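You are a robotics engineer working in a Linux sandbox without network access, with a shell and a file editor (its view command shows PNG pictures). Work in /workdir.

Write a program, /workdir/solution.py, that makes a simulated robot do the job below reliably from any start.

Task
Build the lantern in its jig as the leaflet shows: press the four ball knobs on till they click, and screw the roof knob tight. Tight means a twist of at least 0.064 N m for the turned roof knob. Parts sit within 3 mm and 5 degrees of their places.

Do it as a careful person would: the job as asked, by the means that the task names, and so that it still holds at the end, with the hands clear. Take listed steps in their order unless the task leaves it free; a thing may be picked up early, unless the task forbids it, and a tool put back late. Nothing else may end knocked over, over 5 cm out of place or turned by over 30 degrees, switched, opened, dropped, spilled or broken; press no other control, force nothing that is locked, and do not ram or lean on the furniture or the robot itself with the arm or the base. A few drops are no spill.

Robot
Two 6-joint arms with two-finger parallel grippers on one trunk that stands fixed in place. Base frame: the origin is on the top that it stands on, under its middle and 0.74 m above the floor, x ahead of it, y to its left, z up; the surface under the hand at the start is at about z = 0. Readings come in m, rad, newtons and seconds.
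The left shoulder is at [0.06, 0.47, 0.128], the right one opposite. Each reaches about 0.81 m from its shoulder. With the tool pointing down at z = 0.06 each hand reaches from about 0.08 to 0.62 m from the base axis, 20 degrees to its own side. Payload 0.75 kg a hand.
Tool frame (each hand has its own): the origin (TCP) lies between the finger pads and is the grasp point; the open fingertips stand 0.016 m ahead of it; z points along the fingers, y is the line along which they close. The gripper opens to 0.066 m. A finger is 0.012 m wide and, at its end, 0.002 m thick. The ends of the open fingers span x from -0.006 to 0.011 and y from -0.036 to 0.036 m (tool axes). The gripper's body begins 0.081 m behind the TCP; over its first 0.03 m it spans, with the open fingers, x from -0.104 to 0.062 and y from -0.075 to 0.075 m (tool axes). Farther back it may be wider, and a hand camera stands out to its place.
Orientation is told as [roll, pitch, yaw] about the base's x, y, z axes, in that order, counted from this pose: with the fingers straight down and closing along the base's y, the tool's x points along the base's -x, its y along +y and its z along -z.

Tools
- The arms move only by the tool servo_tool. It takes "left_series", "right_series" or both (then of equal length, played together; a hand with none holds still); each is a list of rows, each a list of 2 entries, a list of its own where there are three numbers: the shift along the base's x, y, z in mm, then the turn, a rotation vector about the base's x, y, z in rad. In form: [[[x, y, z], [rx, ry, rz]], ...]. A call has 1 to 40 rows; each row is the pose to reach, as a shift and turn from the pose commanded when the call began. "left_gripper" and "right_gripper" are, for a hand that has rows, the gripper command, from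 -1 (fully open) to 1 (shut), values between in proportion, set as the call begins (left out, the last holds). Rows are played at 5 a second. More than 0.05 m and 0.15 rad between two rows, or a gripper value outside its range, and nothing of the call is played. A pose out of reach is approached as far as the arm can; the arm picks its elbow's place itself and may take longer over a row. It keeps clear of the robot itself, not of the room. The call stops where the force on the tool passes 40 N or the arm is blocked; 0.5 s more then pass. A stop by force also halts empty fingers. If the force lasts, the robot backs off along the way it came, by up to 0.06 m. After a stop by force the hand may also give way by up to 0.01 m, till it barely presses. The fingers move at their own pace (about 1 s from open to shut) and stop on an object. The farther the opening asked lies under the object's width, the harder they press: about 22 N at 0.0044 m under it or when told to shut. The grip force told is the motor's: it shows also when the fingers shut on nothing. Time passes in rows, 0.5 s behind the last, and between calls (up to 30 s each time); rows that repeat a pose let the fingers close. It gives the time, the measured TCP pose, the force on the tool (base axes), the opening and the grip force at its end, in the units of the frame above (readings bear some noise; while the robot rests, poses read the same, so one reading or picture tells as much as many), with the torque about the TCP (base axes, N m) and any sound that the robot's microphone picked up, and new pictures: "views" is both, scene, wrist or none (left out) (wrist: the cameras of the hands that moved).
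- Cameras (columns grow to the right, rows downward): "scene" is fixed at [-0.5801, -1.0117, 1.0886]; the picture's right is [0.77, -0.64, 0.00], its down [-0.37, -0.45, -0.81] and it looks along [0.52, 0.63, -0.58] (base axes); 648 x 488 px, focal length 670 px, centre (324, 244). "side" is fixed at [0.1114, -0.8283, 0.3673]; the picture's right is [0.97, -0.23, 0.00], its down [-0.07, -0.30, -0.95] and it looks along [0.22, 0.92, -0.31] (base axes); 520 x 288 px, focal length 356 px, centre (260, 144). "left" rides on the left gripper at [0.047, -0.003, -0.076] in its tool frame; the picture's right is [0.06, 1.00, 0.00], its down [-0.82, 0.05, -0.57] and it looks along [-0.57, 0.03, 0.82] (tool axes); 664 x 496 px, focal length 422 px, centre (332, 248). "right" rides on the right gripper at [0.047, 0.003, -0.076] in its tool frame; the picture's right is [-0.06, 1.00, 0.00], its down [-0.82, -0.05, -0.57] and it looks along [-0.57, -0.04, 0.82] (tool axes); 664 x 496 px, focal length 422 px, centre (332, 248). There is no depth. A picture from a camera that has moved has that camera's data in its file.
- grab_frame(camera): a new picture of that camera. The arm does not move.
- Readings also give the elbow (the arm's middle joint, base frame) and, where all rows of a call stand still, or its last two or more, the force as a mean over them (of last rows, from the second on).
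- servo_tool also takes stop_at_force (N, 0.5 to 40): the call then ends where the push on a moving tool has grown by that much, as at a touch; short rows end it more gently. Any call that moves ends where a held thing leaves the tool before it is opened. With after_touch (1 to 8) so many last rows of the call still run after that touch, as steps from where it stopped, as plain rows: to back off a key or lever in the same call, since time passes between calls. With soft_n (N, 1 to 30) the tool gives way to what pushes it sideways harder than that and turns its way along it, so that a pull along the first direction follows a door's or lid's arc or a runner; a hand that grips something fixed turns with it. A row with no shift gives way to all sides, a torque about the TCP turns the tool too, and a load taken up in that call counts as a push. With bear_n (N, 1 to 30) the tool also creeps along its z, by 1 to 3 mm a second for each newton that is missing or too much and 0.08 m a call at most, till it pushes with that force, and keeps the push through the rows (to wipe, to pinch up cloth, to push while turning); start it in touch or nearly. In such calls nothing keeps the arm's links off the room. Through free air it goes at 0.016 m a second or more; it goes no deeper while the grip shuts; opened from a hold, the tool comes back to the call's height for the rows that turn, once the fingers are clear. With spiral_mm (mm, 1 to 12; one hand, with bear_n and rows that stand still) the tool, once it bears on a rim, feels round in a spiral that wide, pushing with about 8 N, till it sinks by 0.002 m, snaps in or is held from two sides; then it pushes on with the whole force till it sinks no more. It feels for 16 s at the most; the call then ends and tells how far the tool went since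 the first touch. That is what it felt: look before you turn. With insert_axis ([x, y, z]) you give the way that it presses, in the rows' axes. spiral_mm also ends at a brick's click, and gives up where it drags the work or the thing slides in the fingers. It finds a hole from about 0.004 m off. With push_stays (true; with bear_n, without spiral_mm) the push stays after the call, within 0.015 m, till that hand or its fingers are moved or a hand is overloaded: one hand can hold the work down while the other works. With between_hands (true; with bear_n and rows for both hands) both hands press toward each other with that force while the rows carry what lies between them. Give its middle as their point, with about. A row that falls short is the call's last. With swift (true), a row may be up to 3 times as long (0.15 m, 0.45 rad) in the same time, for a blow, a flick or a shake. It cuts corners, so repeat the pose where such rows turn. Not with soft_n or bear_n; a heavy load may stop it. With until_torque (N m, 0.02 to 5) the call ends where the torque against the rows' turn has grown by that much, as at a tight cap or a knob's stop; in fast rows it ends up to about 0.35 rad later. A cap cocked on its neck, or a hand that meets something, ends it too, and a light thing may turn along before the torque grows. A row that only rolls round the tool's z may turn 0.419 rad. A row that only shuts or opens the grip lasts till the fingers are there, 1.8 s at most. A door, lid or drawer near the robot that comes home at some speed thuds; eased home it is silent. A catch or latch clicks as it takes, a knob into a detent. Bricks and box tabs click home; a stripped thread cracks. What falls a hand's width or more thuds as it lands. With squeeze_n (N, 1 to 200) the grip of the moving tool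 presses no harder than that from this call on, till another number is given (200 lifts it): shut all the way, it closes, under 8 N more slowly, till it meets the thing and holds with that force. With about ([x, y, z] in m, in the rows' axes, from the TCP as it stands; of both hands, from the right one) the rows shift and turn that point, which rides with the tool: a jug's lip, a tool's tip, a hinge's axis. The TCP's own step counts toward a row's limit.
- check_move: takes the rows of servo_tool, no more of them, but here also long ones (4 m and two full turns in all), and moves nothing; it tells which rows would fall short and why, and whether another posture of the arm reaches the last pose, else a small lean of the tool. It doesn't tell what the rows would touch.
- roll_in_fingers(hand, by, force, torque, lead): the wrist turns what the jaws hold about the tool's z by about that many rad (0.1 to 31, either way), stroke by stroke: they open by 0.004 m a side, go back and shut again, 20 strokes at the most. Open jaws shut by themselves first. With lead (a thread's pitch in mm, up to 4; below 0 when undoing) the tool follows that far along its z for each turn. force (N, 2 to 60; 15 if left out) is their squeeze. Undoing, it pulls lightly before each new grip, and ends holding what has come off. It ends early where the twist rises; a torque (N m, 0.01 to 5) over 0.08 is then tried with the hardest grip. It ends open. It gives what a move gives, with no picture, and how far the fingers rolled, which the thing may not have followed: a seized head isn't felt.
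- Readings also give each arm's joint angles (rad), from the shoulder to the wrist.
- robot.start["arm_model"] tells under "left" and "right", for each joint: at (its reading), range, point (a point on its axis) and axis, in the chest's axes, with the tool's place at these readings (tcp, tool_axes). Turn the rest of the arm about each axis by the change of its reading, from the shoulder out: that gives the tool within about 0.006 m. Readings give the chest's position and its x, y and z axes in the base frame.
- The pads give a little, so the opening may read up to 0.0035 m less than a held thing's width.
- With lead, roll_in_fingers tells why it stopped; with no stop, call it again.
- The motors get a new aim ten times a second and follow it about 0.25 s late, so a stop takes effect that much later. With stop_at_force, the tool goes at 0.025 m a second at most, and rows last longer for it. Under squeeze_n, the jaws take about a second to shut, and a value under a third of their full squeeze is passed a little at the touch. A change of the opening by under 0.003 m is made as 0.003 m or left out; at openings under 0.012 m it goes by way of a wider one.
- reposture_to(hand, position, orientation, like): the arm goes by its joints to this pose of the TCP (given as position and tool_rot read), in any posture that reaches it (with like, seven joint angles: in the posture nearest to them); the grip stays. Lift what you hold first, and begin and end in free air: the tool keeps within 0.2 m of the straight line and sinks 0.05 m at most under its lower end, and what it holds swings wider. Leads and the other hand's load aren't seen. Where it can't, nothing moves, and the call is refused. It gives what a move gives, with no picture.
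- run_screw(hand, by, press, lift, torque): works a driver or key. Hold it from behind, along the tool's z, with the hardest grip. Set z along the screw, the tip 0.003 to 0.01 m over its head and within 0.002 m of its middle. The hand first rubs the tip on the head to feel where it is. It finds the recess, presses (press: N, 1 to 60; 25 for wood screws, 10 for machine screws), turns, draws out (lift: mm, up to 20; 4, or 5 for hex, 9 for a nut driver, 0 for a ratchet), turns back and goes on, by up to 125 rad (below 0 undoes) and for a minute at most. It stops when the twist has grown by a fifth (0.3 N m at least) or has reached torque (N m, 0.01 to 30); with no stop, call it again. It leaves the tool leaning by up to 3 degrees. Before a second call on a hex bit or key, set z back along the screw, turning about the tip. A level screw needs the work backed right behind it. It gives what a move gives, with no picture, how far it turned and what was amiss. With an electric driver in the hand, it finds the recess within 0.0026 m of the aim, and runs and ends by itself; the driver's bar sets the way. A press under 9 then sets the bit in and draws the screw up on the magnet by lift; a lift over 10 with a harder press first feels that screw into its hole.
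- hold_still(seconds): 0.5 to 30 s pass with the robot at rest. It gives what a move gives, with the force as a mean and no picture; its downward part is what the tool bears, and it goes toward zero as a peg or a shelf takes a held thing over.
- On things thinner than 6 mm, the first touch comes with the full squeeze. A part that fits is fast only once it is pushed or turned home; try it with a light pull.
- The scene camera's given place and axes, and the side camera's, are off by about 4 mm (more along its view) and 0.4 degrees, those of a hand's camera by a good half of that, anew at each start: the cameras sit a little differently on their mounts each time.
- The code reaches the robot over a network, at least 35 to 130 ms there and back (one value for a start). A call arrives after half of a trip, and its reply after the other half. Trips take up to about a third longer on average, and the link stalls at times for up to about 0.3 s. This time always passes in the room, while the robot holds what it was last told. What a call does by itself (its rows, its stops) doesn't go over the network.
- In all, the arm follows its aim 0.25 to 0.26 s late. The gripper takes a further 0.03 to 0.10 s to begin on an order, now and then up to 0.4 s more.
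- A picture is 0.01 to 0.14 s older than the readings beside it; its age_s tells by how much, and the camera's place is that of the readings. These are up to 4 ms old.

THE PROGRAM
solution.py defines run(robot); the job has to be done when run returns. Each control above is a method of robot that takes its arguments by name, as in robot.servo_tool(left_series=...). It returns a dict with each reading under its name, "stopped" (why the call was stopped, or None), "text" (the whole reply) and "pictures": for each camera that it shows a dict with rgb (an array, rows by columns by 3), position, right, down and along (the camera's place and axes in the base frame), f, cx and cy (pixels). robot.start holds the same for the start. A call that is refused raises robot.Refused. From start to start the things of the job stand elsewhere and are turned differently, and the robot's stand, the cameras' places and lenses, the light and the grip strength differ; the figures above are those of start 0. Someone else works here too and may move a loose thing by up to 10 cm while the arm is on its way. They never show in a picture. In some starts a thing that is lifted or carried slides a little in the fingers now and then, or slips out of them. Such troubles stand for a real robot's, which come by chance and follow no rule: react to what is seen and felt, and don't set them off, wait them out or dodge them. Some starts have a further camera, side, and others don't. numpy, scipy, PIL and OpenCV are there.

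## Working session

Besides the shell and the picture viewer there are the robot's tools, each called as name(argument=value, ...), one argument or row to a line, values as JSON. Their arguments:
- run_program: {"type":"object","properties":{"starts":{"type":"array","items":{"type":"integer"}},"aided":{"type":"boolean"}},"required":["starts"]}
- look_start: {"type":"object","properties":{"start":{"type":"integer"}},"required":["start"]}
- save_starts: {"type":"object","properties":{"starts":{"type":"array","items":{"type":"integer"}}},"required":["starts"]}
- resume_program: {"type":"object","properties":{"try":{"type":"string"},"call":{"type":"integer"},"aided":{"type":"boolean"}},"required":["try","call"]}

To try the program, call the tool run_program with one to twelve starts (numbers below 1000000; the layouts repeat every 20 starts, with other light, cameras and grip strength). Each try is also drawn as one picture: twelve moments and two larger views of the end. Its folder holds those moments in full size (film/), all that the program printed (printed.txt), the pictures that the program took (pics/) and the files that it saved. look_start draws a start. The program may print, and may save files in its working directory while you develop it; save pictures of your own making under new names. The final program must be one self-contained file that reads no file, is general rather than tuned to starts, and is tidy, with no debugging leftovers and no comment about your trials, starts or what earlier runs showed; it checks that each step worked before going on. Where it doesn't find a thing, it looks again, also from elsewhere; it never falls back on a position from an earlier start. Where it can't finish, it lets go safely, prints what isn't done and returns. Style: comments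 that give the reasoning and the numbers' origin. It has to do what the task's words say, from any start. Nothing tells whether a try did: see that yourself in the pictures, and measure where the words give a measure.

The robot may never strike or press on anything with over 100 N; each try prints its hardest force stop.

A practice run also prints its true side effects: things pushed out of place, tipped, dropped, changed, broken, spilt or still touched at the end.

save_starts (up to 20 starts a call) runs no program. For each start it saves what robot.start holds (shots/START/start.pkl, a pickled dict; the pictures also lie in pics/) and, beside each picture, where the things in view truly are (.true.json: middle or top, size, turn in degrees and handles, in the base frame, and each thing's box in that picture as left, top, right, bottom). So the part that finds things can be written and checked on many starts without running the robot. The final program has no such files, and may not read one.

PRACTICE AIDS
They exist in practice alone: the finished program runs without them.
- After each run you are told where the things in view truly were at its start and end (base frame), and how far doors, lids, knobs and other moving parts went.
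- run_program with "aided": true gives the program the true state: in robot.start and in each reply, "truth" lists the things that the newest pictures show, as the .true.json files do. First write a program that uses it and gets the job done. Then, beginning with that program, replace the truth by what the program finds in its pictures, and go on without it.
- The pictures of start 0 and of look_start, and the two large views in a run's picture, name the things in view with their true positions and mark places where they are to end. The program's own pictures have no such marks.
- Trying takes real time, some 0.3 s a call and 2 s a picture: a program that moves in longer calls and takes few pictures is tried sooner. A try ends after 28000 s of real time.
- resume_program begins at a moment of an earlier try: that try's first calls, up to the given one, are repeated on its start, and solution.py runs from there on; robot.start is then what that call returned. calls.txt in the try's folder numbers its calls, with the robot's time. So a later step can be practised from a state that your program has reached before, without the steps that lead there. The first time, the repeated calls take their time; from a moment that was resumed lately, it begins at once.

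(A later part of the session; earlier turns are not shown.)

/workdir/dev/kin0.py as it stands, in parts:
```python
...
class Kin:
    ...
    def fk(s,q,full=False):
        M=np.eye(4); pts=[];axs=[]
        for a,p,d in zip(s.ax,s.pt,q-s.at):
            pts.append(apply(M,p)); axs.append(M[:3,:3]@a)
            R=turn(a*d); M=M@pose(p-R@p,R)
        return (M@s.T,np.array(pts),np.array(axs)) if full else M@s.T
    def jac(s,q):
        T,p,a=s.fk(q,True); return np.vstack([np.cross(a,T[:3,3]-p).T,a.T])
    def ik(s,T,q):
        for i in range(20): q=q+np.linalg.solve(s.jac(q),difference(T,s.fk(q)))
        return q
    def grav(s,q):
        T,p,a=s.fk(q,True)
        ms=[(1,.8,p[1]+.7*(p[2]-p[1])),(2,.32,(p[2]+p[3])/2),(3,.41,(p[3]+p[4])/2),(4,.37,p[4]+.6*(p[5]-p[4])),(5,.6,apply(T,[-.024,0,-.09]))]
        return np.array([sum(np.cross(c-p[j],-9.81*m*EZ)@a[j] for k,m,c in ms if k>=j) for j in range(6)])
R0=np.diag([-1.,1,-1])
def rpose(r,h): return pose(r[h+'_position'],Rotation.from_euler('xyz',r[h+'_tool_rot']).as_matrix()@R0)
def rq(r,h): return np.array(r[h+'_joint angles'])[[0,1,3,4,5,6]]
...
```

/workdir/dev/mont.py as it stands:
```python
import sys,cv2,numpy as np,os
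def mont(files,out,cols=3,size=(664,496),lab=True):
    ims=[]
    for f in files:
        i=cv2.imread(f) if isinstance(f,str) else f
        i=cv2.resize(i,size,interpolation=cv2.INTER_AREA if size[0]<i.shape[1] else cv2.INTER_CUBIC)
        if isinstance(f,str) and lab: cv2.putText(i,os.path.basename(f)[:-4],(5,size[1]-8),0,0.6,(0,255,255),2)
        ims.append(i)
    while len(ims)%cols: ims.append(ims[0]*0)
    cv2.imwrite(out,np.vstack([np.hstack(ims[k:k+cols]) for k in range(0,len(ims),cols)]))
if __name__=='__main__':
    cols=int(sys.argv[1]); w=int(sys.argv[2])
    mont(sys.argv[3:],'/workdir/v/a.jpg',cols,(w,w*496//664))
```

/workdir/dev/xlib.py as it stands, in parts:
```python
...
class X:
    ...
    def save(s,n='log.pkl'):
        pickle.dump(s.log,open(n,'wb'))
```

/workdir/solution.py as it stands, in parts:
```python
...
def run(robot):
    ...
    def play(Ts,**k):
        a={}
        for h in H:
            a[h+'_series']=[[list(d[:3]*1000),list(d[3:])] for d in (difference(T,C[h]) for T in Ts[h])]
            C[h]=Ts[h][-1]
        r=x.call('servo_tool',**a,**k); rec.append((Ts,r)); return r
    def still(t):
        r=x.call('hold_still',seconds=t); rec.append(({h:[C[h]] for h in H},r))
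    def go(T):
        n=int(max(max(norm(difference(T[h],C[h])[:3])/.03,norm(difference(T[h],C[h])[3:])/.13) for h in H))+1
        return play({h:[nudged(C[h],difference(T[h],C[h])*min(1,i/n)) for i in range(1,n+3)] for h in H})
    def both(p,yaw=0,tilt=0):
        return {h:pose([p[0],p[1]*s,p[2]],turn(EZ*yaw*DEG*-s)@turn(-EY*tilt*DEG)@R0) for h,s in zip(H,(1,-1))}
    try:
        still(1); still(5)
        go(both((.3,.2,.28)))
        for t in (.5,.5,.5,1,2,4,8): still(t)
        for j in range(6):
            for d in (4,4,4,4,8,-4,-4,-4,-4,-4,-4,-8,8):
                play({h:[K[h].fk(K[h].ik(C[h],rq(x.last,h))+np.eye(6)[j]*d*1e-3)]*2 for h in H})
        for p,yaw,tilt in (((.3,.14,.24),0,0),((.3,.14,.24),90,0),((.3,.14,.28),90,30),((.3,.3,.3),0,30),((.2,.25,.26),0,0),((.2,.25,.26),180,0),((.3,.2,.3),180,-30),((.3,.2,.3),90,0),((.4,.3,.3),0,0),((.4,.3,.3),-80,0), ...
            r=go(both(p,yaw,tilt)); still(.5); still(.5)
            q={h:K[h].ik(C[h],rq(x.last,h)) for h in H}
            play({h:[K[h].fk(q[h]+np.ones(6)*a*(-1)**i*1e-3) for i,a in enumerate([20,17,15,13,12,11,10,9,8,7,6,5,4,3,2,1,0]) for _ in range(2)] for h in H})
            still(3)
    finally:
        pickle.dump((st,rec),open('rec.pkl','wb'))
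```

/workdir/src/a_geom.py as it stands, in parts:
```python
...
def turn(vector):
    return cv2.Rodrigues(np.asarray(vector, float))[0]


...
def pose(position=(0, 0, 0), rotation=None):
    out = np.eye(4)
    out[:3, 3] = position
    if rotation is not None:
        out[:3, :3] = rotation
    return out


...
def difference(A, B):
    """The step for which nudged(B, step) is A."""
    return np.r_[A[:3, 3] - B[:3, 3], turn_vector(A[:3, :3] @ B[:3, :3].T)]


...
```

```bash
cd /workdir; stat -c '%y %n' runs/004*/solution.py runs/004*/rec.pkl; cat > dev/an1.py <<'EOF'
from kin0 import *
np.set_printoptions(suppress=True,linewidth=200,precision=1,floatmode='fixed')
def load(s,h):
    st,rec=pickle.load(open(f'runs/004_start{s}/rec.pkl','rb'))
    K=Kin(st['arm_model'][h],np.array([0,0,.128])); out=[]
    for Ts,r in rec:
        q=rq(r,h); out.append((r['clock'],K.ik(Ts[h][-1],q),q,K.ik(rpose(r,h),q),K.jac(q).T@np.r_[r[h+'_wrist_force'],r[h+'_moment']],K.grav(q)))
    return out
if __name__=='__main__':
  o=load(0,'left'); q0=o[2][1]
  for i,(t,qc,q,q2,tau,g) in enumerate(o[:88]):
    if i<10: print(t,(q-qc)*1e3,(q2-qc)*1e3,tau)
  for j in range(6):
    print('j',j,np.array([(o[i][1]-q0)[j] for i in range(9+13*j,23+13*j)])*1e3); print('   ',np.array([(o[i][2]-q0)[j] for i in range(9+13*j,23+13*j)])*1e3); print('   ',np.array([(o[i][3]-q0)[j] for i in range(9+13*j,23+13*j)])*1e3)
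  for i in range(88,143,5):
    print((o[i][3]-o[i][1])*1e3,(o[i+2][3]-o[i][1])*1e3,(o[i+3][3]-o[i][1])*1e3,(o[i+4][3]-o[i][1])*1e3,o[i][5])
EOF
python3 dev/an1.py
```

```text
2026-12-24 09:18:15.984808430 +0000 runs/004_start0/solution.py
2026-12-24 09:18:17.299237332 +0000 runs/004_start1/solution.py
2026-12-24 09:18:15.454900756 +0000 runs/004_start5/solution.py
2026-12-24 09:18:14.083886291 +0000 runs/004_start8/solution.py
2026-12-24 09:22:22.335159837 +0000 runs/004_start0/rec.pkl
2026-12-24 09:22:25.859159679 +0000 runs/004_start1/rec.pkl
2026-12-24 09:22:27.783159592 +0000 runs/004_start5/rec.pkl
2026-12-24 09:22:22.095159848 +0000 runs/004_start8/rec.pkl
1.6 [-0.3  1.8 -1.7 -0.1  1.8  0.4] [-0.2  0.3 -0.7 -0.0  0.4 -0.2] [ 0.2  0.0  1.0  0.1  0.6 -0.0]
7.2 [-0.3  1.8 -3.7 -2.1  1.8  0.4] [-0.3  0.5 -2.0 -0.0  1.5 -0.3] [-0.2  0.2  0.8 -0.1  0.4  0.0]
9.1 [  6.2  22.3 -13.2  -3.6  11.8   4.8] [  4.6  22.9 -13.2  -3.6  12.5   3.8] [ 0.1  1.9  1.0  0.1 -0.6 -0.0]
10.2 [  6.2  22.3 -13.2  -3.6  11.8   4.8] [  5.0  22.6 -13.9  -4.4  12.8   4.1] [ 0.1  1.6  0.9  0.2 -0.5 -0.1]
11.3 [  6.2  22.3 -13.2  -3.6  13.8   4.8] [  5.9  20.9 -12.8  -3.8  11.3   5.1] [ 0.5  1.1  0.1  0.2 -0.6  0.1]
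12.3 [  6.2  22.3 -15.2  -3.6  13.8   4.8] [  6.1  21.3 -14.3  -3.8  12.4   5.3] [-0.2  1.0  0.2 -0.2 -0.4  0.0]
13.9 [  6.2  20.3 -15.2  -3.6  11.8   4.8] [  5.9  20.9 -15.5  -3.9  12.6   5.1] [ 0.2  1.2  0.2  0.1 -0.5  0.0]
16.5 [  6.2  20.3 -15.2  -3.6  11.8   4.8] [  5.2  20.1 -16.3  -2.5  12.6   4.7] [ 0.2  1.1  0.1  0.0 -0.5  0.0]
21.0 [  6.2  18.3 -17.2  -3.6  11.8   4.8] [  5.1  17.9 -16.2  -2.7  12.0   4.6] [ 0.0  0.6 -0.5 -0.0 -0.7  0.0]
29.6 [  4.2  16.3 -18.2  -2.6  11.8   4.8] [  5.2  16.6 -18.0  -2.9  12.2   6.7] [-0.4  0.4 -0.4 -0.3 -0.5 -0.0]
j 0 [-0.0  4.0  8.0 12.0 16.0 24.0 20.0 16.0 12.0  8.0  4.0  0.0 -8.0  0.0]
    [ 4.2  4.2 13.2 13.2 15.2 23.2 25.2 18.2 16.2 13.2 11.2  4.2  1.2  1.2]
    [ 5.2  5.0 12.0 13.1 14.1 24.0 24.9 18.3 16.6 13.2 13.0  5.2  2.1  0.4]
j 1 [-0.0  4.0  8.0 12.0 16.0 24.0 20.0 16.0 12.0  8.0  4.0 -0.0 -8.0 -0.0]
    [11.3 11.3 11.3 11.3 13.3 25.3 25.3 25.3 25.3 25.3 25.3 23.3 11.3  9.3]
    [11.5 11.1 11.2 11.7 13.5 25.2 25.5 24.8 26.1 25.4 24.2 22.9 10.1  9.8]
j 2 [ 0.0  4.0  8.0 12.0 16.0 24.0 20.0 16.0 12.0  8.0  4.0  0.0 -8.0  0.0]
    [-10.2  -6.2  -6.2   2.8   3.8   7.8   7.8   7.8   7.8   2.8  -1.2  -8.2 -11.2 -11.2]
    [-10.0  -7.6  -7.1   2.9   3.3   7.2   8.5   7.5   7.2   0.2  -2.2  -8.1 -10.9 -11.1]
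j 3 [ 0.0  4.0  8.0 12.0 16.0 24.0 20.0 16.0 12.0  8.0  4.0  0.0 -8.0  0.0]
    [-3.6 -0.6 -0.6  2.4  9.4 16.4 16.4 16.4 15.4  6.4  4.4  4.4 -7.6 -7.6]
    [-5.7 -1.3 -1.3  1.5 10.2 18.1 16.7 16.7 14.5  4.8  3.8  3.8 -7.0 -7.0]
j 4 [-0.0  4.0  8.0 12.0 16.0 24.0 20.0 16.0 12.0  8.0  4.0 -0.0 -8.0 -0.0]
    [ 2.8  2.8  2.8 13.8 13.8 22.8 23.8 25.8 22.8 16.8 13.8 11.8  1.8  2.8]
    [ 3.5  4.0  3.9 13.0 13.0 23.6 23.8 26.4 20.9 18.6 12.3 11.5  1.1  3.0]
j 5 [ 0.0  4.0  8.0 12.0 16.0 24.0 20.0 16.0 12.0  8.0  4.0  0.0 -8.0  0.0]
    [-2.2 -2.2  8.8  8.8 13.8 22.8 22.8 16.8 16.8 16.8 11.8  2.8 -0.2 -3.2]
    [-1.8 -1.6  7.0  7.0 14.8 21.5 21.5 17.6 17.6 16.6 12.7  2.1 -1.7 -4.0]
[ 0.8 -4.2  2.7 -5.3  8.7 -1.6] [ 1.3 -5.1  3.2 -5.8  6.3 -1.2] [ 2.0  5.3 -6.3 -4.0  3.0  4.7] [ 1.8  5.6 -7.7 -4.0  4.1  4.5] [ 0.0  6.6  4.2  0.1  0.1 -0.0]
[-9.8  5.2 -7.4 18.2 12.9 -3.3] [-9.9  5.7 -8.1 18.2 13.1 -3.4] [ -9.1  18.2 -17.5  16.2  16.1  -5.7] [ -8.9  17.5 -16.5  16.2  15.9  -5.5] [ 0.0  6.7  4.3 -0.1  0.1  0.0]
[ -3.9  26.9 -18.7  11.4  23.0  -1.7] [ -4.0  26.4 -18.5  11.4  23.2  -1.6] [-10.4  14.8 -11.2  15.9  19.3  -8.8] [-10.6  15.7 -13.8  17.8  23.2  -8.8] [ 0.0  5.4  4.5 -0.4  0.3  0.0]
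[ -2.9   4.0  -5.8  10.3  -1.5 -21.5] [ -2.0   3.0  -5.5   8.5  -1.9 -20.6] [ 4.0 -0.4 -3.9  0.4  4.8 -7.8] [ 4.6 -1.6 -3.1 -0.7  3.3 -5.5] [ 0.0  2.8  4.5  0.4  0.4 -0.0]
[  1.6  -2.6 -11.1  -6.4   1.3   0.9] [  1.9  -2.8 -10.9  -6.4   1.4   1.2] [ 2.9  0.5 -9.8 -7.0  7.3  4.2] [  2.6   0.7 -10.0  -7.0   7.2   3.8] [0.0 3.4 4.2 0.1 0.1 0.0]
[ -7.5  16.7 -22.4   6.2  40.5  -3.5] [ -6.8  17.2 -23.8   5.4  40.9  -2.9] [ -1.6  29.3 -32.7   6.5  36.0  -2.8] [ -1.7  28.6 -32.4   7.0  35.6  -2.8] [ 0.0  3.3  4.0 -0.1 -0.1  0.0]
[ -4.5  19.3 -31.0  16.4  47.5 -17.7] [ -3.2  20.1 -32.2  14.2  47.9 -15.6] [ -1.8  29.3 -37.8   9.3  42.9 -15.9] [ -2.4  29.0 -38.5  12.5  44.0 -18.9] [0.0 4.5 4.2 0.3 0.1 0.0]
[-10.5  12.0 -20.7  17.5  21.3  -9.2] [-10.6  12.7 -22.3  17.5  22.2  -7.2] [ -8.9  18.4 -23.9  17.1  23.0  -2.7] [ -8.8  18.8 -24.7  17.1  23.4  -2.5] [ 0.0  5.8  4.1 -0.1  0.1  0.0]
[-2.0  2.0 -9.5  6.5  4.5 -9.2] [ -2.0   3.0 -11.6   6.5   5.5  -9.2] [ -0.3   6.6 -10.4   1.9   5.2   0.2] [  0.1   6.3 -10.7   1.9   5.8   0.6] [0.0 6.2 4.1 0.1 0.1 0.0]
[  6.5   9.1 -14.0 -18.1  13.1  -3.7] [  6.5  10.2 -16.1 -18.1  14.2  -3.7] [ 13.5  17.0 -27.2 -18.8  23.1   8.1] [ 12.8  16.2 -26.8 -17.4  21.0   7.7] [ 0.0  6.0  4.0  0.1 -0.0 -0.0]
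[ -1.8  21.1 -19.9  -3.2   5.4   7.6] [ -1.6  20.8 -19.6  -3.2   5.3   7.8] [-0.7  9.0 -7.6 -2.3  8.7  1.9] [ -1.2   8.7 -10.4  -1.7   9.5   1.5] [ 0.0  5.8  4.2  0.1  0.1 -0.0]
```

```bash
cd /workdir; cat > dev/an2.py <<'EOF'
from an1 import *
O={(s,h):load(s,h) for s in (0,1,5,8) for h in('left','right')}
for j in range(6):
    o=O[0,'left'];q0=o[2][1]
    print('j',j,np.array([(o[i][1]-q0)[j] for i in range(9+13*j,23+13*j)])*1e3)
    for k,o in O.items():
        q0=o[2][1]; print('   ',np.round(np.array([(o[i][2]-o[9+13*j][2])[j] for i in range(9+13*j,23+13*j)])*1e3).astype(int),k)
EOF
python3 dev/an2.py
```

```text
j 0 [-0.0  4.0  8.0 12.0 16.0 24.0 20.0 16.0 12.0  8.0  4.0  0.0 -8.0  0.0]
    [ 0  0  9  9 11 19 21 14 12  9  7  0 -3 -3] (0, 'left')
    [ 0  1  5 10 15 22 22 20 20 15 12  8 -2 -2] (0, 'right')
    [ 0  0  5  7 12 23 23 17 14 10  7  3 -5 -5] (1, 'left')
    [  0   0   2   7   9  18  18  18  14   9   6  -3 -10 -10] (1, 'right')
    [  0   0   5   8  12  21  21  17  14  10   7   3 -11  -4] (5, 'left')
    [ 0  0  3  7 12 19 19 17 14 10  8  1 -7 -4] (5, 'right')
    [ 0  0  5  7 10 19 19 19 14 10  7 -2 -7 -5] (8, 'left')
    [ 0  2  5 11 16 23 23 23 18 14 11  5 -3 -1] (8, 'right')
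j 1 [-0.0  4.0  8.0 12.0 16.0 24.0 20.0 16.0 12.0  8.0  4.0 -0.0 -8.0 -0.0]
    [ 0  0  0  0  2 14 14 14 14 14 14 12  0 -2] (0, 'left')
    [ 0  0  0  2  2 11 11 11 11 11 11  9  9  9] (0, 'right')
    [ 0  0  2  2  9 19 19 19 19 19 16 16 11 11] (1, 'left')
    [ 0  0  0  0  6  9  9  9  9  9  9  6 -1 -1] (1, 'right')
    [0 0 0 0 0 8 8 8 8 8 5 5 0 0] (5, 'left')
    [ 0  0  0  0  0 11 11 11 11 11 11  9  0  0] (5, 'right')
    [ 0  0 -2  0  0  7  7  7  7  7  7  7 -5 -5] (8, 'left')
    [0 0 0 0 0 7 9 9 9 9 9 7 4 4] (8, 'right')
j 2 [ 0.0  4.0  8.0 12.0 16.0 24.0 20.0 16.0 12.0  8.0  4.0  0.0 -8.0  0.0]
    [ 0  4  4 13 14 18 18 18 18 13  9  2 -1 -1] (0, 'left')
    [ 0  0  0  0 11 16 16 16 16  6  2 -1 -1 -1] (0, 'right')
    [ 0  0  0 10 14 17 17 17 15 15 12  7  0 -2] (1, 'left')
    [ 0  0  3  5 10 17 17 17 17 14 10  5  3  1] (1, 'right')
    [ 0  1  1  3 12 22 22 19 17 14 10  5  1  1] (5, 'left')
    [ 0  0  0  8 12 17 17 17 12  8  3  0 -2 -2] (5, 'right')
    [ 0 -1  4  6  9 14 16 16 14 11  2  2 -3 -3] (8, 'left')
    [ 0  0  5 11 11 19 19 19 19 18  5  5  0  0] (8, 'right')
j 3 [ 0.0  4.0  8.0 12.0 16.0 24.0 20.0 16.0 12.0  8.0  4.0  0.0 -8.0  0.0]
    [ 0  3  3  6 13 20 20 20 19 10  8  8 -4 -4] (0, 'left')
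    [ 0  0  7  7 14 21 21 15 15 15 10  5 -5 -5] (0, 'right')
    [ 0  0 12 12 12 21 21 18 18 12  9  5 -1 -1] (1, 'left')
    [ 0  0  2 11 11 20 20 20 18 11  7  4 -3 -1] (1, 'right')
    [ 0  0  4  9 13 14 14 14 14 14  4  4 -5  0] (5, 'left')
    [ 0  0  7  7 12 24 24 17 17 12 10  5 -2 -2] (5, 'right')
    [ 0  5  5 10 15 19 21 21 19 10 10  3 -5  0] (8, 'left')
    [ 0  0  0  7  7 14 14 14  7  7  7  1 -5 -5] (8, 'right')
j 4 [-0.0  4.0  8.0 12.0 16.0 24.0 20.0 16.0 12.0  8.0  4.0 -0.0 -8.0 -0.0]
    [ 0  0  0 11 11 20 21 23 20 14 11  9 -1  0] (0, 'left')
    [ 0  3  3  7 10 22 22 22 15 15 14  7  0  0] (0, 'right')
    [ 0  0  0  9  9 17 17 17 16 16 12 10  0  0] (1, 'left')
    [ 0  0  5  5 12 21 23 23 16 16  5  5 -3 -3] (1, 'right')
    [ 0  0  0 12 12 22 22 22 22  8  8  3 -2 -2] (5, 'left')
    [ 0  0  0  9  9 20 21 16 11  4  4  0 -1 -1] (5, 'right')
    [ 0 -1  4  6 11 18 18 19 14 14  9  0 -7 -7] (8, 'left')
    [ 0  0  0  9  9 16 16 18 16 16  4  4 -7 -7] (8, 'right')
j 5 [ 0.0  4.0  8.0 12.0 16.0 24.0 20.0 16.0 12.0  8.0  4.0  0.0 -8.0  0.0]
    [ 0  0 11 11 16 25 25 19 19 19 14  5  2 -1] (0, 'left')
    [ 0  0  5  5 10 17 17 17 17  9  9  3 -3 -3] (0, 'right')
    [ 0  5  5  9 12 16 16 16 16 16 12  9  0  0] (1, 'left')
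    [ 0  0  5  9  9 23 23 16 16 16  5  5  2  2] (1, 'right')
    [ 0  0  7 14 14 21 21 21 17 17 12  7 -3 -3] (5, 'left')
    [ 0  0  7  7 14 19 19 19 19 14 14  9 -3  3] (5, 'right')
    [ 0  0  3  7 14 21 21 14 14  8  8  3 -4 -4] (8, 'left')
    [ 0  0  0  7  7 16 16 16 12 12  9  7 -5 -5] (8, 'right')
```

```bash
cd /workdir; python3 - <<'EOF'
s=open('solution.py').read()
a=s.index("        still(1); still(5)"); b=s.index("    finally:")
s=s[:a]+'''        go(both((.3,.14,.24))); still(3)
        def step(dq):
            play({h:[K[h].fk(K[h].ik(C[h],rq(x.last,h))+np.array(dq[h])*1e-3)]*2 for h in H})
        for dl,dr in (([1,0,0,0,0,0],[0,0,0,0,0,1]),([1,1,-1,1,1,1],[0,0,0,0,1,0])):
            for sg in (1,-1):
                for i in range(26): step({'left':sg*np.array(dl),'right':sg*np.array(dr)})
'''+s[b:]
open('solution.py','w').write(s)
EOF
cat > dev/an3.py <<'EOF'
from kin0 import *
import glob
np.set_printoptions(suppress=True,linewidth=250,precision=1,floatmode='fixed')
for f in sorted(glob.glob('runs/005*/rec.pkl')):
    st,rec=pickle.load(open(f,'rb'))
    for h,a,js in(('left',1,[0]),('right',1,[5]),('right',53,[4]),('left',53,range(6))):
        K=Kin(st['arm_model'][h],np.array([0,0,.128]))
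        q=np.array([rq(r,h) for _,r in rec[a:a+53]]); q2=np.array([K.ik(rpose(r,h),rq(r,h)) for _,r in rec[a:a+53]])
        for j in js:
            print(h[0],j,' '.join('%2d'%abs(v) for v in np.round((q[:,j]-q[0,j])*1e3)))
            if len(js)==1: print('   ',' '.join('%.1f'%v for v in (q2[:,j]-q[0,j])*1e3))
    print([r['right_position'] for _,r in rec[1:12]])
EOF
```

```text
(no output)
```

run_program(
  starts=[0],
  aided=true,
)

```text
start 0: the program ran to its end; ended at 109 s after 106 calls; force stops 0; side effects: none; picture: runs/005_start0/film.png
truly, at the start (base frame, m): corner post middle [0.247, 0.165, 0.083], turned -90.0 degrees; cross panel middle [0.247, 0.285, 0.064], turned -90.0 degrees; corner post middle [0.309, 0.165, 0.083], turned -90.0 degrees; cross panel middle [0.309, 0.285, 0.064], turned -90.0 degrees; corner post middle [0.371, 0.165, 0.083], turned -90.0 degrees; cross panel middle [0.371, 0.285, 0.064], turned -90.0 degrees; corner post middle [0.433, 0.165, 0.083], turned -90.0 degrees; cross panel middle [0.433, 0.285, 0.064], turned -90.0 degrees; pillar candle middle [0.486, 0.073, 0.033], turned -160.0 degrees; square top frame middle [0.3, -0.19, 0.017], turned -90.0 degrees; tin roof middle [0.496, -0.2, 0.035], turned 89.0 degrees; ball knob middle [0.409, -0.301, 0.01], turned -145.0 degrees; ball knob middle [0.365, -0.325, 0.01], turned 97.0 degrees; ball knob middle [0.503, -0.108, 0.01], turned -66.0 degrees; ball knob middle [0.276, -0.361, 0.01], turned -119.0 degrees; turned roof knob middle [0.496, 0.222, 0.022], turned 144.0 degrees
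truly, at the end (base frame, m): corner post middle [0.247, 0.165, 0.083], turned -90.0 degrees; cross panel middle [0.247, 0.285, 0.064], turned -90.0 degrees; corner post middle [0.309, 0.165, 0.083], turned -90.0 degrees; cross panel middle [0.309, 0.285, 0.064], turned -90.0 degrees; corner post middle [0.371, 0.165, 0.083], turned -90.0 degrees; cross panel middle [0.371, 0.285, 0.064], turned -90.0 degrees; corner post middle [0.433, 0.165, 0.083], turned -90.0 degrees; cross panel middle [0.433, 0.285, 0.064], turned -90.0 degrees; pillar candle middle [0.486, 0.073, 0.033], turned -160.0 degrees; square top frame middle [0.3, -0.19, 0.017], turned -90.0 degrees; tin roof middle [0.496, -0.2, 0.035], turned 89.0 degrees; ball knob middle [0.409, -0.301, 0.01], turned -145.0 degrees; ball knob middle [0.365, -0.325, 0.01], turned 97.0 degrees; ball knob middle [0.503, -0.108, 0.01], turned -66.0 degrees; ball knob middle [0.276, -0.361, 0.01], turned -119.0 degrees; turned roof knob middle [0.496, 0.222, 0.022], turned 144.0 degrees
```

```bash
cd /workdir; python3 dev/an3.py
```

```text
l 0  0  0  0  0  0  0  0  0  1  1  1  1  3  3  3  3  7  7  7 10 10 10 10 10 15 15 15 15 15 15 15 15 15 15 14 12 12 10  8  7  7  7  5  5  5  5  5  5  5  5  3  1  2
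    0.4 1.0 0.9 0.9 0.9 0.9 0.7 0.5 0.5 0.3 2.0 2.0 2.3 3.9 4.1 4.3 6.9 6.9 6.8 9.9 10.3 10.5 10.1 10.1 14.5 14.7 15.8 15.8 15.8 15.8 16.3 15.1 14.6 14.7 13.7 11.5 11.5 9.8 8.5 7.0 6.2 6.2 4.8 5.0 4.9 5.1 5.0 5.0 4.9 4.9 3.8 1.2 -2.3
r 5  0  0  0  0  1  1  1  1  1  5 12 12 12 12 12 12 12 21 21 21 21 21 21 21 21 28 28 28 28 29 29 29 24 24 24 24 24 24 24 24 19 17 17 17 17  8  8  8  8  8  8  1  1
    -1.1 -0.2 0.1 0.1 0.5 1.1 1.1 1.0 2.0 4.2 11.8 11.8 12.0 12.0 12.0 12.7 12.7 22.0 21.5 21.4 20.3 20.1 21.9 21.9 21.9 26.9 26.9 27.0 26.9 29.6 29.0 29.2 24.6 24.6 24.6 25.0 25.0 24.8 24.8 24.8 19.3 18.3 18.3 18.3 18.3 8.5 8.6 8.4 8.4 8.1 8.0 1.1 1.1
r 4  0  0  0  0  8  8  8  8  8  8  8 12 12 12 14 15 15 15 15 15 15 15 15 22 22 22 26 26 26 26 27 27 24 22 22 22 22 22 19 19 19 17 17  8  8  8  8  8  8  7  7  7  7
    -0.5 -0.2 -0.2 0.0 7.3 7.7 7.6 7.8 7.3 7.2 7.1 12.6 12.9 12.9 14.8 15.1 15.5 15.4 15.8 15.8 15.2 15.4 15.3 21.6 21.6 23.6 25.7 26.3 26.3 26.8 26.8 27.2 22.1 21.8 21.8 21.8 21.8 22.3 18.3 18.4 18.7 16.8 16.5 8.9 8.5 8.4 8.8 8.9 5.9 5.9 6.8 7.7 7.2
l 0  0  0  2  2  2  2  2  2  3  3  5  5  5  7  7  9 10 12 14 14 16 16 17 17 17 17 17 19 19 19 19 19 17 17 16 16 16 14 10 10 10  9  9  7  5  5  2  2  2  2  2  2  0
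l 1  0  0  0  0  0  0  0  0  2  2  2  2  3  3  9  9  9  9 12 12 12 12 14 15 15 17 17 17 17 17 17 17 17 17 17 17 17 17 19 19 19 19 17 17 17 17 17 17 17 14 14 14 14
l 2  0  0  1  1  1  1  1  1  3  3  3  6  6  8 13 13 13 13 15 15 17 17 17 24 24 24 24 24 24 24 26 26 26 24 24 24 24 24 24 24 24 24 19 13 13 13 13 13 13  6  6  5  5
l 3  0  0  0  2  2  2  2  2  5  5  5  5  5  5 10 10 10 10 14 14 15 15 15 21 21 21 21 21 21 21 21 21 21 21 21 19 19 19 19 19 19 14 14 14 14 14 14 12 10  3  3  3  3
l 4  0  0  0  0  0  0  0  0  6  6  6  7  7  7 14 14 14 14 18 18 18 18 18 26 26 26 26 26 26 26 26 26 26 14 14 14 14 14 16 16 16 11  9  6  6  6  6  7  7  0  0  0  0
l 5  0  0  0  0  0  0  4  6  7  7 11 11 11 13  9 13 14 18 20 20 18 18 18 20 20 20 20 20 20 21 20 20 18 18 18 18 16 14 11 11 11  7  7  6  4  4  0  0  0  4  4  4  0
[[0.3023, -0.1401, 0.2356], [0.302, -0.1399, 0.2358], [0.302, -0.1399, 0.236], [0.302, -0.1399, 0.2361], [0.3017, -0.1397, 0.2363], [0.3015, -0.1396, 0.2365], [0.3014, -0.1397, 0.2368], [0.3014, -0.1398, 0.237], [0.3014, -0.1398, 0.2371], [0.3013, -0.1398, 0.2373], [0.3007, -0.14, 0.2376]]
```

```bash
cd /workdir; python3 - <<'EOF'
s=open('solution.py').read()
a=s.index("        def step(dq)"); b=s.index("    finally:")
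s=s[:a]+'''        q={h:K[h].ik(C[h],rq(x.last,h)) for h in H}; sg=np.array([1,1,-1,1,1,1])*1e-3
        dith=[a*(-1)**i for i,a in enumerate([30,24,20,17,14,12,10,8,6,4,2,0,0])]
        for pl,pr in (([-35,-35,-35,-20,-8,0,0,0],[-35,-35,-35,-35,-35,0,0,0]),(dith,[-35,-35,-25,-16,-12,-9,-6,-4,-2,-1,0,0,0])):
            for i in list(range(20))+[19]*6:
                play({h:[K[h].fk(q[h]+sg*(i+a)) for a in p] for h,p in zip(H,(pl,pr))})
'''+s[b:]
open('solution.py','w').write(s)
EOF
cat > dev/an3.py <<'EOF'
from kin0 import *
import glob
np.set_printoptions(suppress=True,linewidth=250,precision=1,floatmode='fixed')
for f in sorted(glob.glob('runs/006*/rec.pkl')):
    st,rec=pickle.load(open(f,'rb'))
    for h,a in(('left',2),('right',2),('left',28),('right',28)):
        K=Kin(st['arm_model'][h],np.array([0,0,.128]))
        q=np.array([rq(r,h) for _,r in rec[a:a+26]]); qc=K.ik(rec[a][0][h][-1],q[0]); sg=np.array([1,1,-1,1,1,1]); c=np.array(list(range(20))+[19]*6)
        for j in range(6):
            v=(q[:,j]-qc[j])*1e3*sg[j]
            print(h[0],j,' '.join('%3d'%v for v in np.round(v)),' sd %.1f'%(v-c).std())
        print()
EOF
```

```text
(no output)
```

run_program(
  starts=[0],
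  aided=true,
)

```text
start 0: the program ran to its end; ended at 144 s after 54 calls; force stops 0; side effects: none; picture: runs/006_start0/film.png
truly, at the start (base frame, m): corner post middle [0.247, 0.165, 0.083], turned -90.0 degrees; cross panel middle [0.247, 0.285, 0.064], turned -90.0 degrees; corner post middle [0.309, 0.165, 0.083], turned -90.0 degrees; cross panel middle [0.309, 0.285, 0.064], turned -90.0 degrees; corner post middle [0.371, 0.165, 0.083], turned -90.0 degrees; cross panel middle [0.371, 0.285, 0.064], turned -90.0 degrees; corner post middle [0.433, 0.165, 0.083], turned -90.0 degrees; cross panel middle [0.433, 0.285, 0.064], turned -90.0 degrees; pillar candle middle [0.486, 0.073, 0.033], turned -160.0 degrees; square top frame middle [0.3, -0.19, 0.017], turned -90.0 degrees; tin roof middle [0.496, -0.2, 0.035], turned 89.0 degrees; ball knob middle [0.409, -0.301, 0.01], turned -145.0 degrees; ball knob middle [0.365, -0.325, 0.01], turned 97.0 degrees; ball knob middle [0.503, -0.108, 0.01], turned -66.0 degrees; ball knob middle [0.276, -0.361, 0.01], turned -119.0 degrees; turned roof knob middle [0.496, 0.222, 0.022], turned 144.0 degrees
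truly, at the end (base frame, m): corner post middle [0.247, 0.165, 0.083], turned -90.0 degrees; cross panel middle [0.247, 0.285, 0.064], turned -90.0 degrees; corner post middle [0.309, 0.165, 0.083], turned -90.0 degrees; cross panel middle [0.309, 0.285, 0.064], turned -90.0 degrees; corner post middle [0.371, 0.165, 0.083], turned -90.0 degrees; cross panel middle [0.371, 0.285, 0.064], turned -90.0 degrees; corner post middle [0.433, 0.165, 0.083], turned -90.0 degrees; cross panel middle [0.433, 0.285, 0.064], turned -90.0 degrees; pillar candle middle [0.486, 0.073, 0.033], turned -160.0 degrees; square top frame middle [0.3, -0.19, 0.017], turned -90.0 degrees; tin roof middle [0.496, -0.2, 0.035], turned 89.0 degrees; ball knob middle [0.409, -0.301, 0.01], turned -145.0 degrees; ball knob middle [0.365, -0.325, 0.01], turned 97.0 degrees; ball knob middle [0.503, -0.108, 0.01], turned -66.0 degrees; ball knob middle [0.276, -0.361, 0.01], turned -119.0 degrees; turned roof knob middle [0.496, 0.222, 0.022], turned 144.0 degrees
```

```bash
cd /workdir; python3 dev/an3.py
```

```text
l 0   4   4   2   2   4   6   2   6   6   6   9  11   9  11   9  13  14  14  18  16  18  14  18  16  16  14  sd 2.2
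l 1  -3  -1  -1   2   0   0   4   6   2   6   4   4   2   6   6  18  11  16  13  18  13  14  11   9  14  13  sd 3.0
l 2   1   4  -1  -1   3   1  11   6   3   9   9   8  -1   8   6  25   9  15   9  16  13  15  13   6  16  13  sd 4.9
l 3 -10  -8  -8  -4  -4  -4  -6   1   2   4  -1   1   4   2   6   8   8   9   4  13   8   8   9   9  11  11  sd 2.1
l 4   0   5   2   4   5   4  11   7   7  11  16  11   7  11   9  23  12  16  14  19  16  18  19  14  21  18  sd 3.3
l 5   5   7   1   3   5   3   5   3   7   3   5  10  12   8  14  12  12  15  15  19  14  15  17  15  17  17  sd 2.8

r 0  -1  -1  -3  -1   2   4   2   6   9   9  13  11  11  11  14  16  16  18  16  16  13  16  20  20  23  16  sd 2.3
r 1  -3  -8  -5 -14 -12  -7  -1  -3   0   2   2   7   0   7   6   9   7   2   6   0   7  11  13   9  16   7  sd 4.1
r 2   8  -1  -1 -15 -10  -8   3   1   9   9  13   9   3  11   6  13  20   6   9   3   6  15  22  11  22  13  sd 6.6
r 3  -4  -3   2   1  -4   1  -1   1   4   4  11   6   6  13   8   6   9  15  16  15  18  13  11  15  16  15  sd 2.6
r 4   5   2   0  -3  -2  -3   5   5  12   9  12  11   4   9   4  11  21  14  12  14   7  14  19  12  18  16  sd 4.3
r 5  -4  -7  -6   0  -2   1   0   5   7   5   7   5   7  12  10  12  10  12  12  10   7  15  15  15  17  12  sd 2.5

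l 0  -1   0   6   4   4   6   4   9   6   7   7  11  11   9  13  18  11  16  16  18  16  18  18  16  16  14  sd 2.1
l 1   4  11  13  13  14  18  16   9  19  18  16  21  26  16  21  25  19  25  21  26  30  25  28  28  30  21  sd 3.4
l 2   6   6   9   3   8   8   8   9  20  13   8  25  20  16  13  23  23  18  22  27  32  25  29  23  20  18  sd 4.2
l 3  -4  -4  -3  -4  -3  -1   1   1   2   2   4   8   8   9  11  11  11   9  13  15  15  15  16  15  13  15  sd 1.3
l 4   5   5   4   5   5   7   9   7  14  14   7  19  18  16  14  16  21  16  23  21  24  19  30  21  19  21  sd 3.0
l 5  -4   0   0   0   0   1   0   8   1   5   7   8  12   5   8  15   7  12  14  15  17  12  15  12  14  12  sd 2.5

r 0  -3  -3  -3   0  -1   0  -1   4   2   6   6   6   6   6   7   7  13  11  13  14  13  13  11  14  13  14  sd 1.5
r 1  -3  -3  -5  -3  -3  -1   0  -3   0   4   2   6   7   6   7   4   7  14  11   6  13  13  13   9  13  11  sd 2.3
r 2   6   3   4   6   4   9   9   9   9  15   9  15  15  15  16  15  16  25  22   9  22  20  22  16  22  20  sd 3.3
r 3  -4  -4  -3  -3  -3   1   2  -3   2   6   6  11   8  11  13  11  11  16  13  15  16  18  13  15  16  13  sd 2.1
r 4   4   4   4   7   2  11   5  11   7  16  12  14  14  18  18  14  18  24  19  12  23  21  21  18  23  21  sd 3.0
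r 5  -2  -4  -4   1   1  -2   1   5   7   7   7   5   8   1   3   8  10   8  10  15  14  12  14  10  14  17  sd 2.8
```

```bash
cd /workdir; cat > dev/an3.py <<'EOF'
from kin0 import *
import glob
np.set_printoptions(suppress=True,linewidth=250,precision=2,floatmode='fixed')
st,rec=pickle.load(open('runs/005_start0/rec.pkl','rb'))
for h,a,js in(('right',1,range(5)),('left',1,range(1,6))):
    q=np.array([rq(r,h) for _,r in rec[a:a+53]])
    for j in js: print(h[0],j,' '.join('%d'%v for v in np.round((q[:,j]-q[0,j])*1e3)))
st,rec=pickle.load(open('runs/006_start0/rec.pkl','rb'))
for h,a in(('left',2),('right',2),('left',28),('right',28)):
    K=Kin(st['arm_model'][h],np.array([0,0,.128]))
    E=np.array([difference(rpose(r,h),T[h][-1]) for T,r in rec[a-1:a+26]])*1e3
    N=np.array([difference(rpose(r,h),K.fk(rq(r,h))) for T,r in rec[a-1:a+26]])*1e3
    print(h,'sd',E[1:].std(0),'noise',N.std(0),'auto',np.array([np.corrcoef(E[1:-1,j],E[2:,j])[0,1] for j in range(6)]),'prevnoise',np.array([np.corrcoef(N[:-1,j],E[1:,j])[0,1] for j in range(6)]))
print(np.diff([r['clock'] for _,r in rec]))
EOF
python3 dev/an3.py
```

```text
r 0 0 2 2 2 2 4 4 4 4 4 4 5 5 5 5 5 5 5 5 5 5 5 5 5 5 5 5 5 5 7 7 7 7 7 7 7 7 7 7 7 7 7 7 7 7 7 7 7 5 5 5 5 5
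r 1 0 0 0 -2 -2 -2 -2 -2 -4 -4 -4 -4 -4 -4 -4 -4 -4 -5 -5 -5 -5 -5 -5 -5 -5 -5 -7 -7 -7 -7 -7 -7 -7 -7 -7 -7 -7 -7 -9 -9 -9 -9 -9 -9 -9 -9 -9 -9 -9 -9 -9 -9 -11
r 2 0 0 0 0 0 0 0 0 0 0 -2 -3 -3 -3 -3 -5 -5 -5 -5 -5 -5 -5 -3 -3 -5 -5 -5 -5 -5 -5 -5 -5 -5 -5 -5 -5 -5 -5 -5 -5 -5 -5 -5 -7 -7 -3 -2 -2 -2 -2 -2 -2 -2
r 3 0 -2 -2 -2 -2 -2 -2 -2 -2 -2 -2 -2 -2 -2 -2 -2 -2 -2 -2 -2 -2 -2 -2 -2 -2 -2 -2 -2 -2 -3 -3 -3 -3 -3 -3 -3 -3 -3 -3 -3 -3 -3 -3 -3 -3 2 2 2 2 2 2 2 2
r 4 0 0 0 0 0 0 0 0 0 0 4 5 5 5 5 5 5 5 5 5 5 5 5 5 5 5 5 5 5 5 5 5 5 5 4 4 4 4 4 4 4 5 5 5 5 2 2 2 0 0 0 4 4
l 1 0 0 0 0 0 0 0 0 0 0 0 0 0 0 0 0 0 0 0 0 0 0 0 0 0 0 0 0 0 0 0 0 0 0 0 0 0 0 0 0 0 0 0 0 0 0 0 0 0 0 0 0 0
l 2 0 0 0 2 2 2 2 2 4 7 7 7 7 9 9 9 9 9 9 9 9 9 9 9 9 9 11 11 11 11 11 11 11 11 9 9 11 9 9 9 9 11 11 11 11 12 12 12 12 12 12 12 12
l 3 0 0 0 0 0 0 0 0 0 0 0 0 2 2 2 2 2 2 2 2 2 3 3 3 0 0 0 0 0 0 0 0 0 2 2 2 2 2 2 2 2 2 2 0 0 0 0 0 0 0 0 0 0
l 4 0 0 0 0 0 0 0 -2 -2 -3 -3 -3 -3 -3 -3 -3 -3 -3 -3 -3 -3 -3 -3 -3 -3 -3 -3 -3 -3 -3 -3 -3 -3 -3 -3 -3 -3 -3 -3 -3 -3 -5 -5 -5 -3 -5 -5 -3 -3 -3 -3 -3 -2
l 5 0 0 0 0 0 0 0 0 1 3 0 0 0 0 0 0 0 0 -2 -2 -2 -2 -2 -2 -2 -2 -2 -2 -2 -2 -2 -4 -4 -4 -6 -2 -2 -2 -2 -2 -4 -4 -6 1 1 1 1 1 1 1 1 0 1
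left sd [0.64 0.81 0.75 1.51 2.17 2.49] noise [0.27 0.19 0.30 0.88 0.62 0.86] auto [ 0.09  0.28  0.15 -0.06 -0.10 -0.38] prevnoise [-0.01 -0.28 -0.27  0.03 -0.17 -0.05]
right sd [0.84 1.17 1.00 1.86 2.31 1.92] noise [0.27 0.19 0.33 1.14 1.07 0.87] auto [ 0.14  0.38  0.10  0.04 -0.02 -0.02] prevnoise [ 0.31 -0.06  0.05 -0.05  0.04 -0.51]
left sd [0.61 0.99 1.53 3.44 2.11 1.65] noise [0.25 0.24 0.27 0.97 1.01 1.23] auto [-0.14 -0.20 -0.06  0.09 -0.02 -0.08] prevnoise [-0.22 -0.47 -0.09 -0.01  0.08  0.05]
right sd [0.53 0.53 0.52 1.92 2.33 2.41] noise [0.28 0.22 0.24 0.86 0.93 0.98] auto [-0.37 -0.03  0.05 -0.17  0.10 -0.08] prevnoise [-0.10 -0.08  0.18  0.07 -0.01 -0.26]
[3.50 2.20 2.20 2.20 2.20 2.10 2.20 2.20 2.20 2.10 2.20 2.20 2.20 2.10 2.20 2.20 2.10 2.20 2.20 2.10 2.20 2.20 2.20 2.10 2.20 2.20 2.20 3.10 3.20 3.20 3.10 3.20 3.20 3.20 3.10 3.20 3.20 3.20 3.10 3.20 3.20 3.20 3.20 3.10 3.20 3.20 3.20 3.10 3.20
 3.20 3.20 3.10 3.20]
```

```bash
cd /workdir; python3 - <<'EOF'
s=open('solution.py').read()
a=s.index("        go(both((.3,.14,.24)))"); b=s.index("    finally:")
s=s[:a]+'''        go(both((.18,.30,.22),0))
        for g in (-1,-.5,0,.4,.8,1,-1):
            r=play({h:[C[h]]*6 for h in H},left_gripper=g,right_gripper=g,views='wrist'); print(g,r['left_grip_width'],r['right_grip_width'],r['left_grip_force'],r['right_grip_force'],r['clock'])
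        Rr=pose([.3,-.10,.30],turn(EZ*90*DEG)@turn(-EY*55*DEG)@R0)
        for yaw in (0,-45,-90,-135,-180):
            go({'left':pose([.3,.1,.22],turn(EZ*yaw*DEG)@R0),'right':Rr})
            for g in (-1,1) if yaw%90==0 else (1,):
                play({h:[C[h]]*6 for h in H},left_gripper=g,views='wrist')
        x.save()
'''+s[b:]
open('solution.py','w').write(s)
EOF
```

```text
(no output)
```

run_program(
  starts=[0],
  aided=true,
)

```text
start 0: the program ran to its end; ended at 49 s after 21 calls; force stops 0; side effects: none; picture: runs/007_start0/film.png
truly, at the start (base frame, m): corner post middle [0.247, 0.165, 0.083], turned -90.0 degrees; cross panel middle [0.247, 0.285, 0.064], turned -90.0 degrees; corner post middle [0.309, 0.165, 0.083], turned -90.0 degrees; cross panel middle [0.309, 0.285, 0.064], turned -90.0 degrees; corner post middle [0.371, 0.165, 0.083], turned -90.0 degrees; cross panel middle [0.371, 0.285, 0.064], turned -90.0 degrees; corner post middle [0.433, 0.165, 0.083], turned -90.0 degrees; cross panel middle [0.433, 0.285, 0.064], turned -90.0 degrees; pillar candle middle [0.486, 0.073, 0.033], turned -160.0 degrees; square top frame middle [0.3, -0.19, 0.017], turned -90.0 degrees; tin roof middle [0.496, -0.2, 0.035], turned 89.0 degrees; ball knob middle [0.409, -0.301, 0.01], turned -145.0 degrees; ball knob middle [0.365, -0.325, 0.01], turned 97.0 degrees; ball knob middle [0.503, -0.108, 0.01], turned -66.0 degrees; ball knob middle [0.276, -0.361, 0.01], turned -119.0 degrees; turned roof knob middle [0.496, 0.222, 0.022], turned 144.0 degrees
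truly, at the end (base frame, m): corner post middle [0.247, 0.165, 0.083], turned -90.0 degrees; cross panel middle [0.247, 0.285, 0.064], turned -90.0 degrees; corner post middle [0.309, 0.165, 0.083], turned -90.0 degrees; cross panel middle [0.309, 0.285, 0.064], turned -90.0 degrees; corner post middle [0.371, 0.165, 0.083], turned -90.0 degrees; cross panel middle [0.371, 0.285, 0.064], turned -90.0 degrees; corner post middle [0.433, 0.165, 0.083], turned -90.0 degrees; cross panel middle [0.433, 0.285, 0.064], turned -90.0 degrees; pillar candle middle [0.486, 0.073, 0.033], turned -160.0 degrees; square top frame middle [0.3, -0.19, 0.017], turned -90.0 degrees; tin roof middle [0.496, -0.2, 0.035], turned 89.0 degrees; ball knob middle [0.409, -0.301, 0.01], turned -145.0 degrees; ball knob middle [0.365, -0.325, 0.01], turned 97.0 degrees; ball knob middle [0.503, -0.108, 0.01], turned -66.0 degrees; ball knob middle [0.276, -0.361, 0.01], turned -119.0 degrees; turned roof knob middle [0.496, 0.222, 0.022], turned 144.0 degrees
-1 0.066 0.066 0.1 0.1 4.6
-0.5 0.0499 0.0499 0.1 0.0 6.6
0 0.033 0.033 0.0 0.1 8.6
0.4 0.0199 0.0199 0.2 0.0 10.6
0.8 0.006 0.006 0.1 0.1 12.6
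1 0.0 0.0 17.5 17.4 14.6
-1 0.066 0.066 0.1 0.0 17.2
```

```bash
cd /workdir; P=runs/007_start0/pics; python3 dev/mont.py 4 498 $(ls $P/*right.png | sed -n '3p;5p;7p;9,16p') $(ls $P/*left.png | sed -n '7p'); python3 -c "
import cv2
i=cv2.imread('v/a.jpg'); cv2.imwrite('v/a.jpg',(255*(i/255.)**.6).astype('uint8'))"
```

```text
(no output)
```

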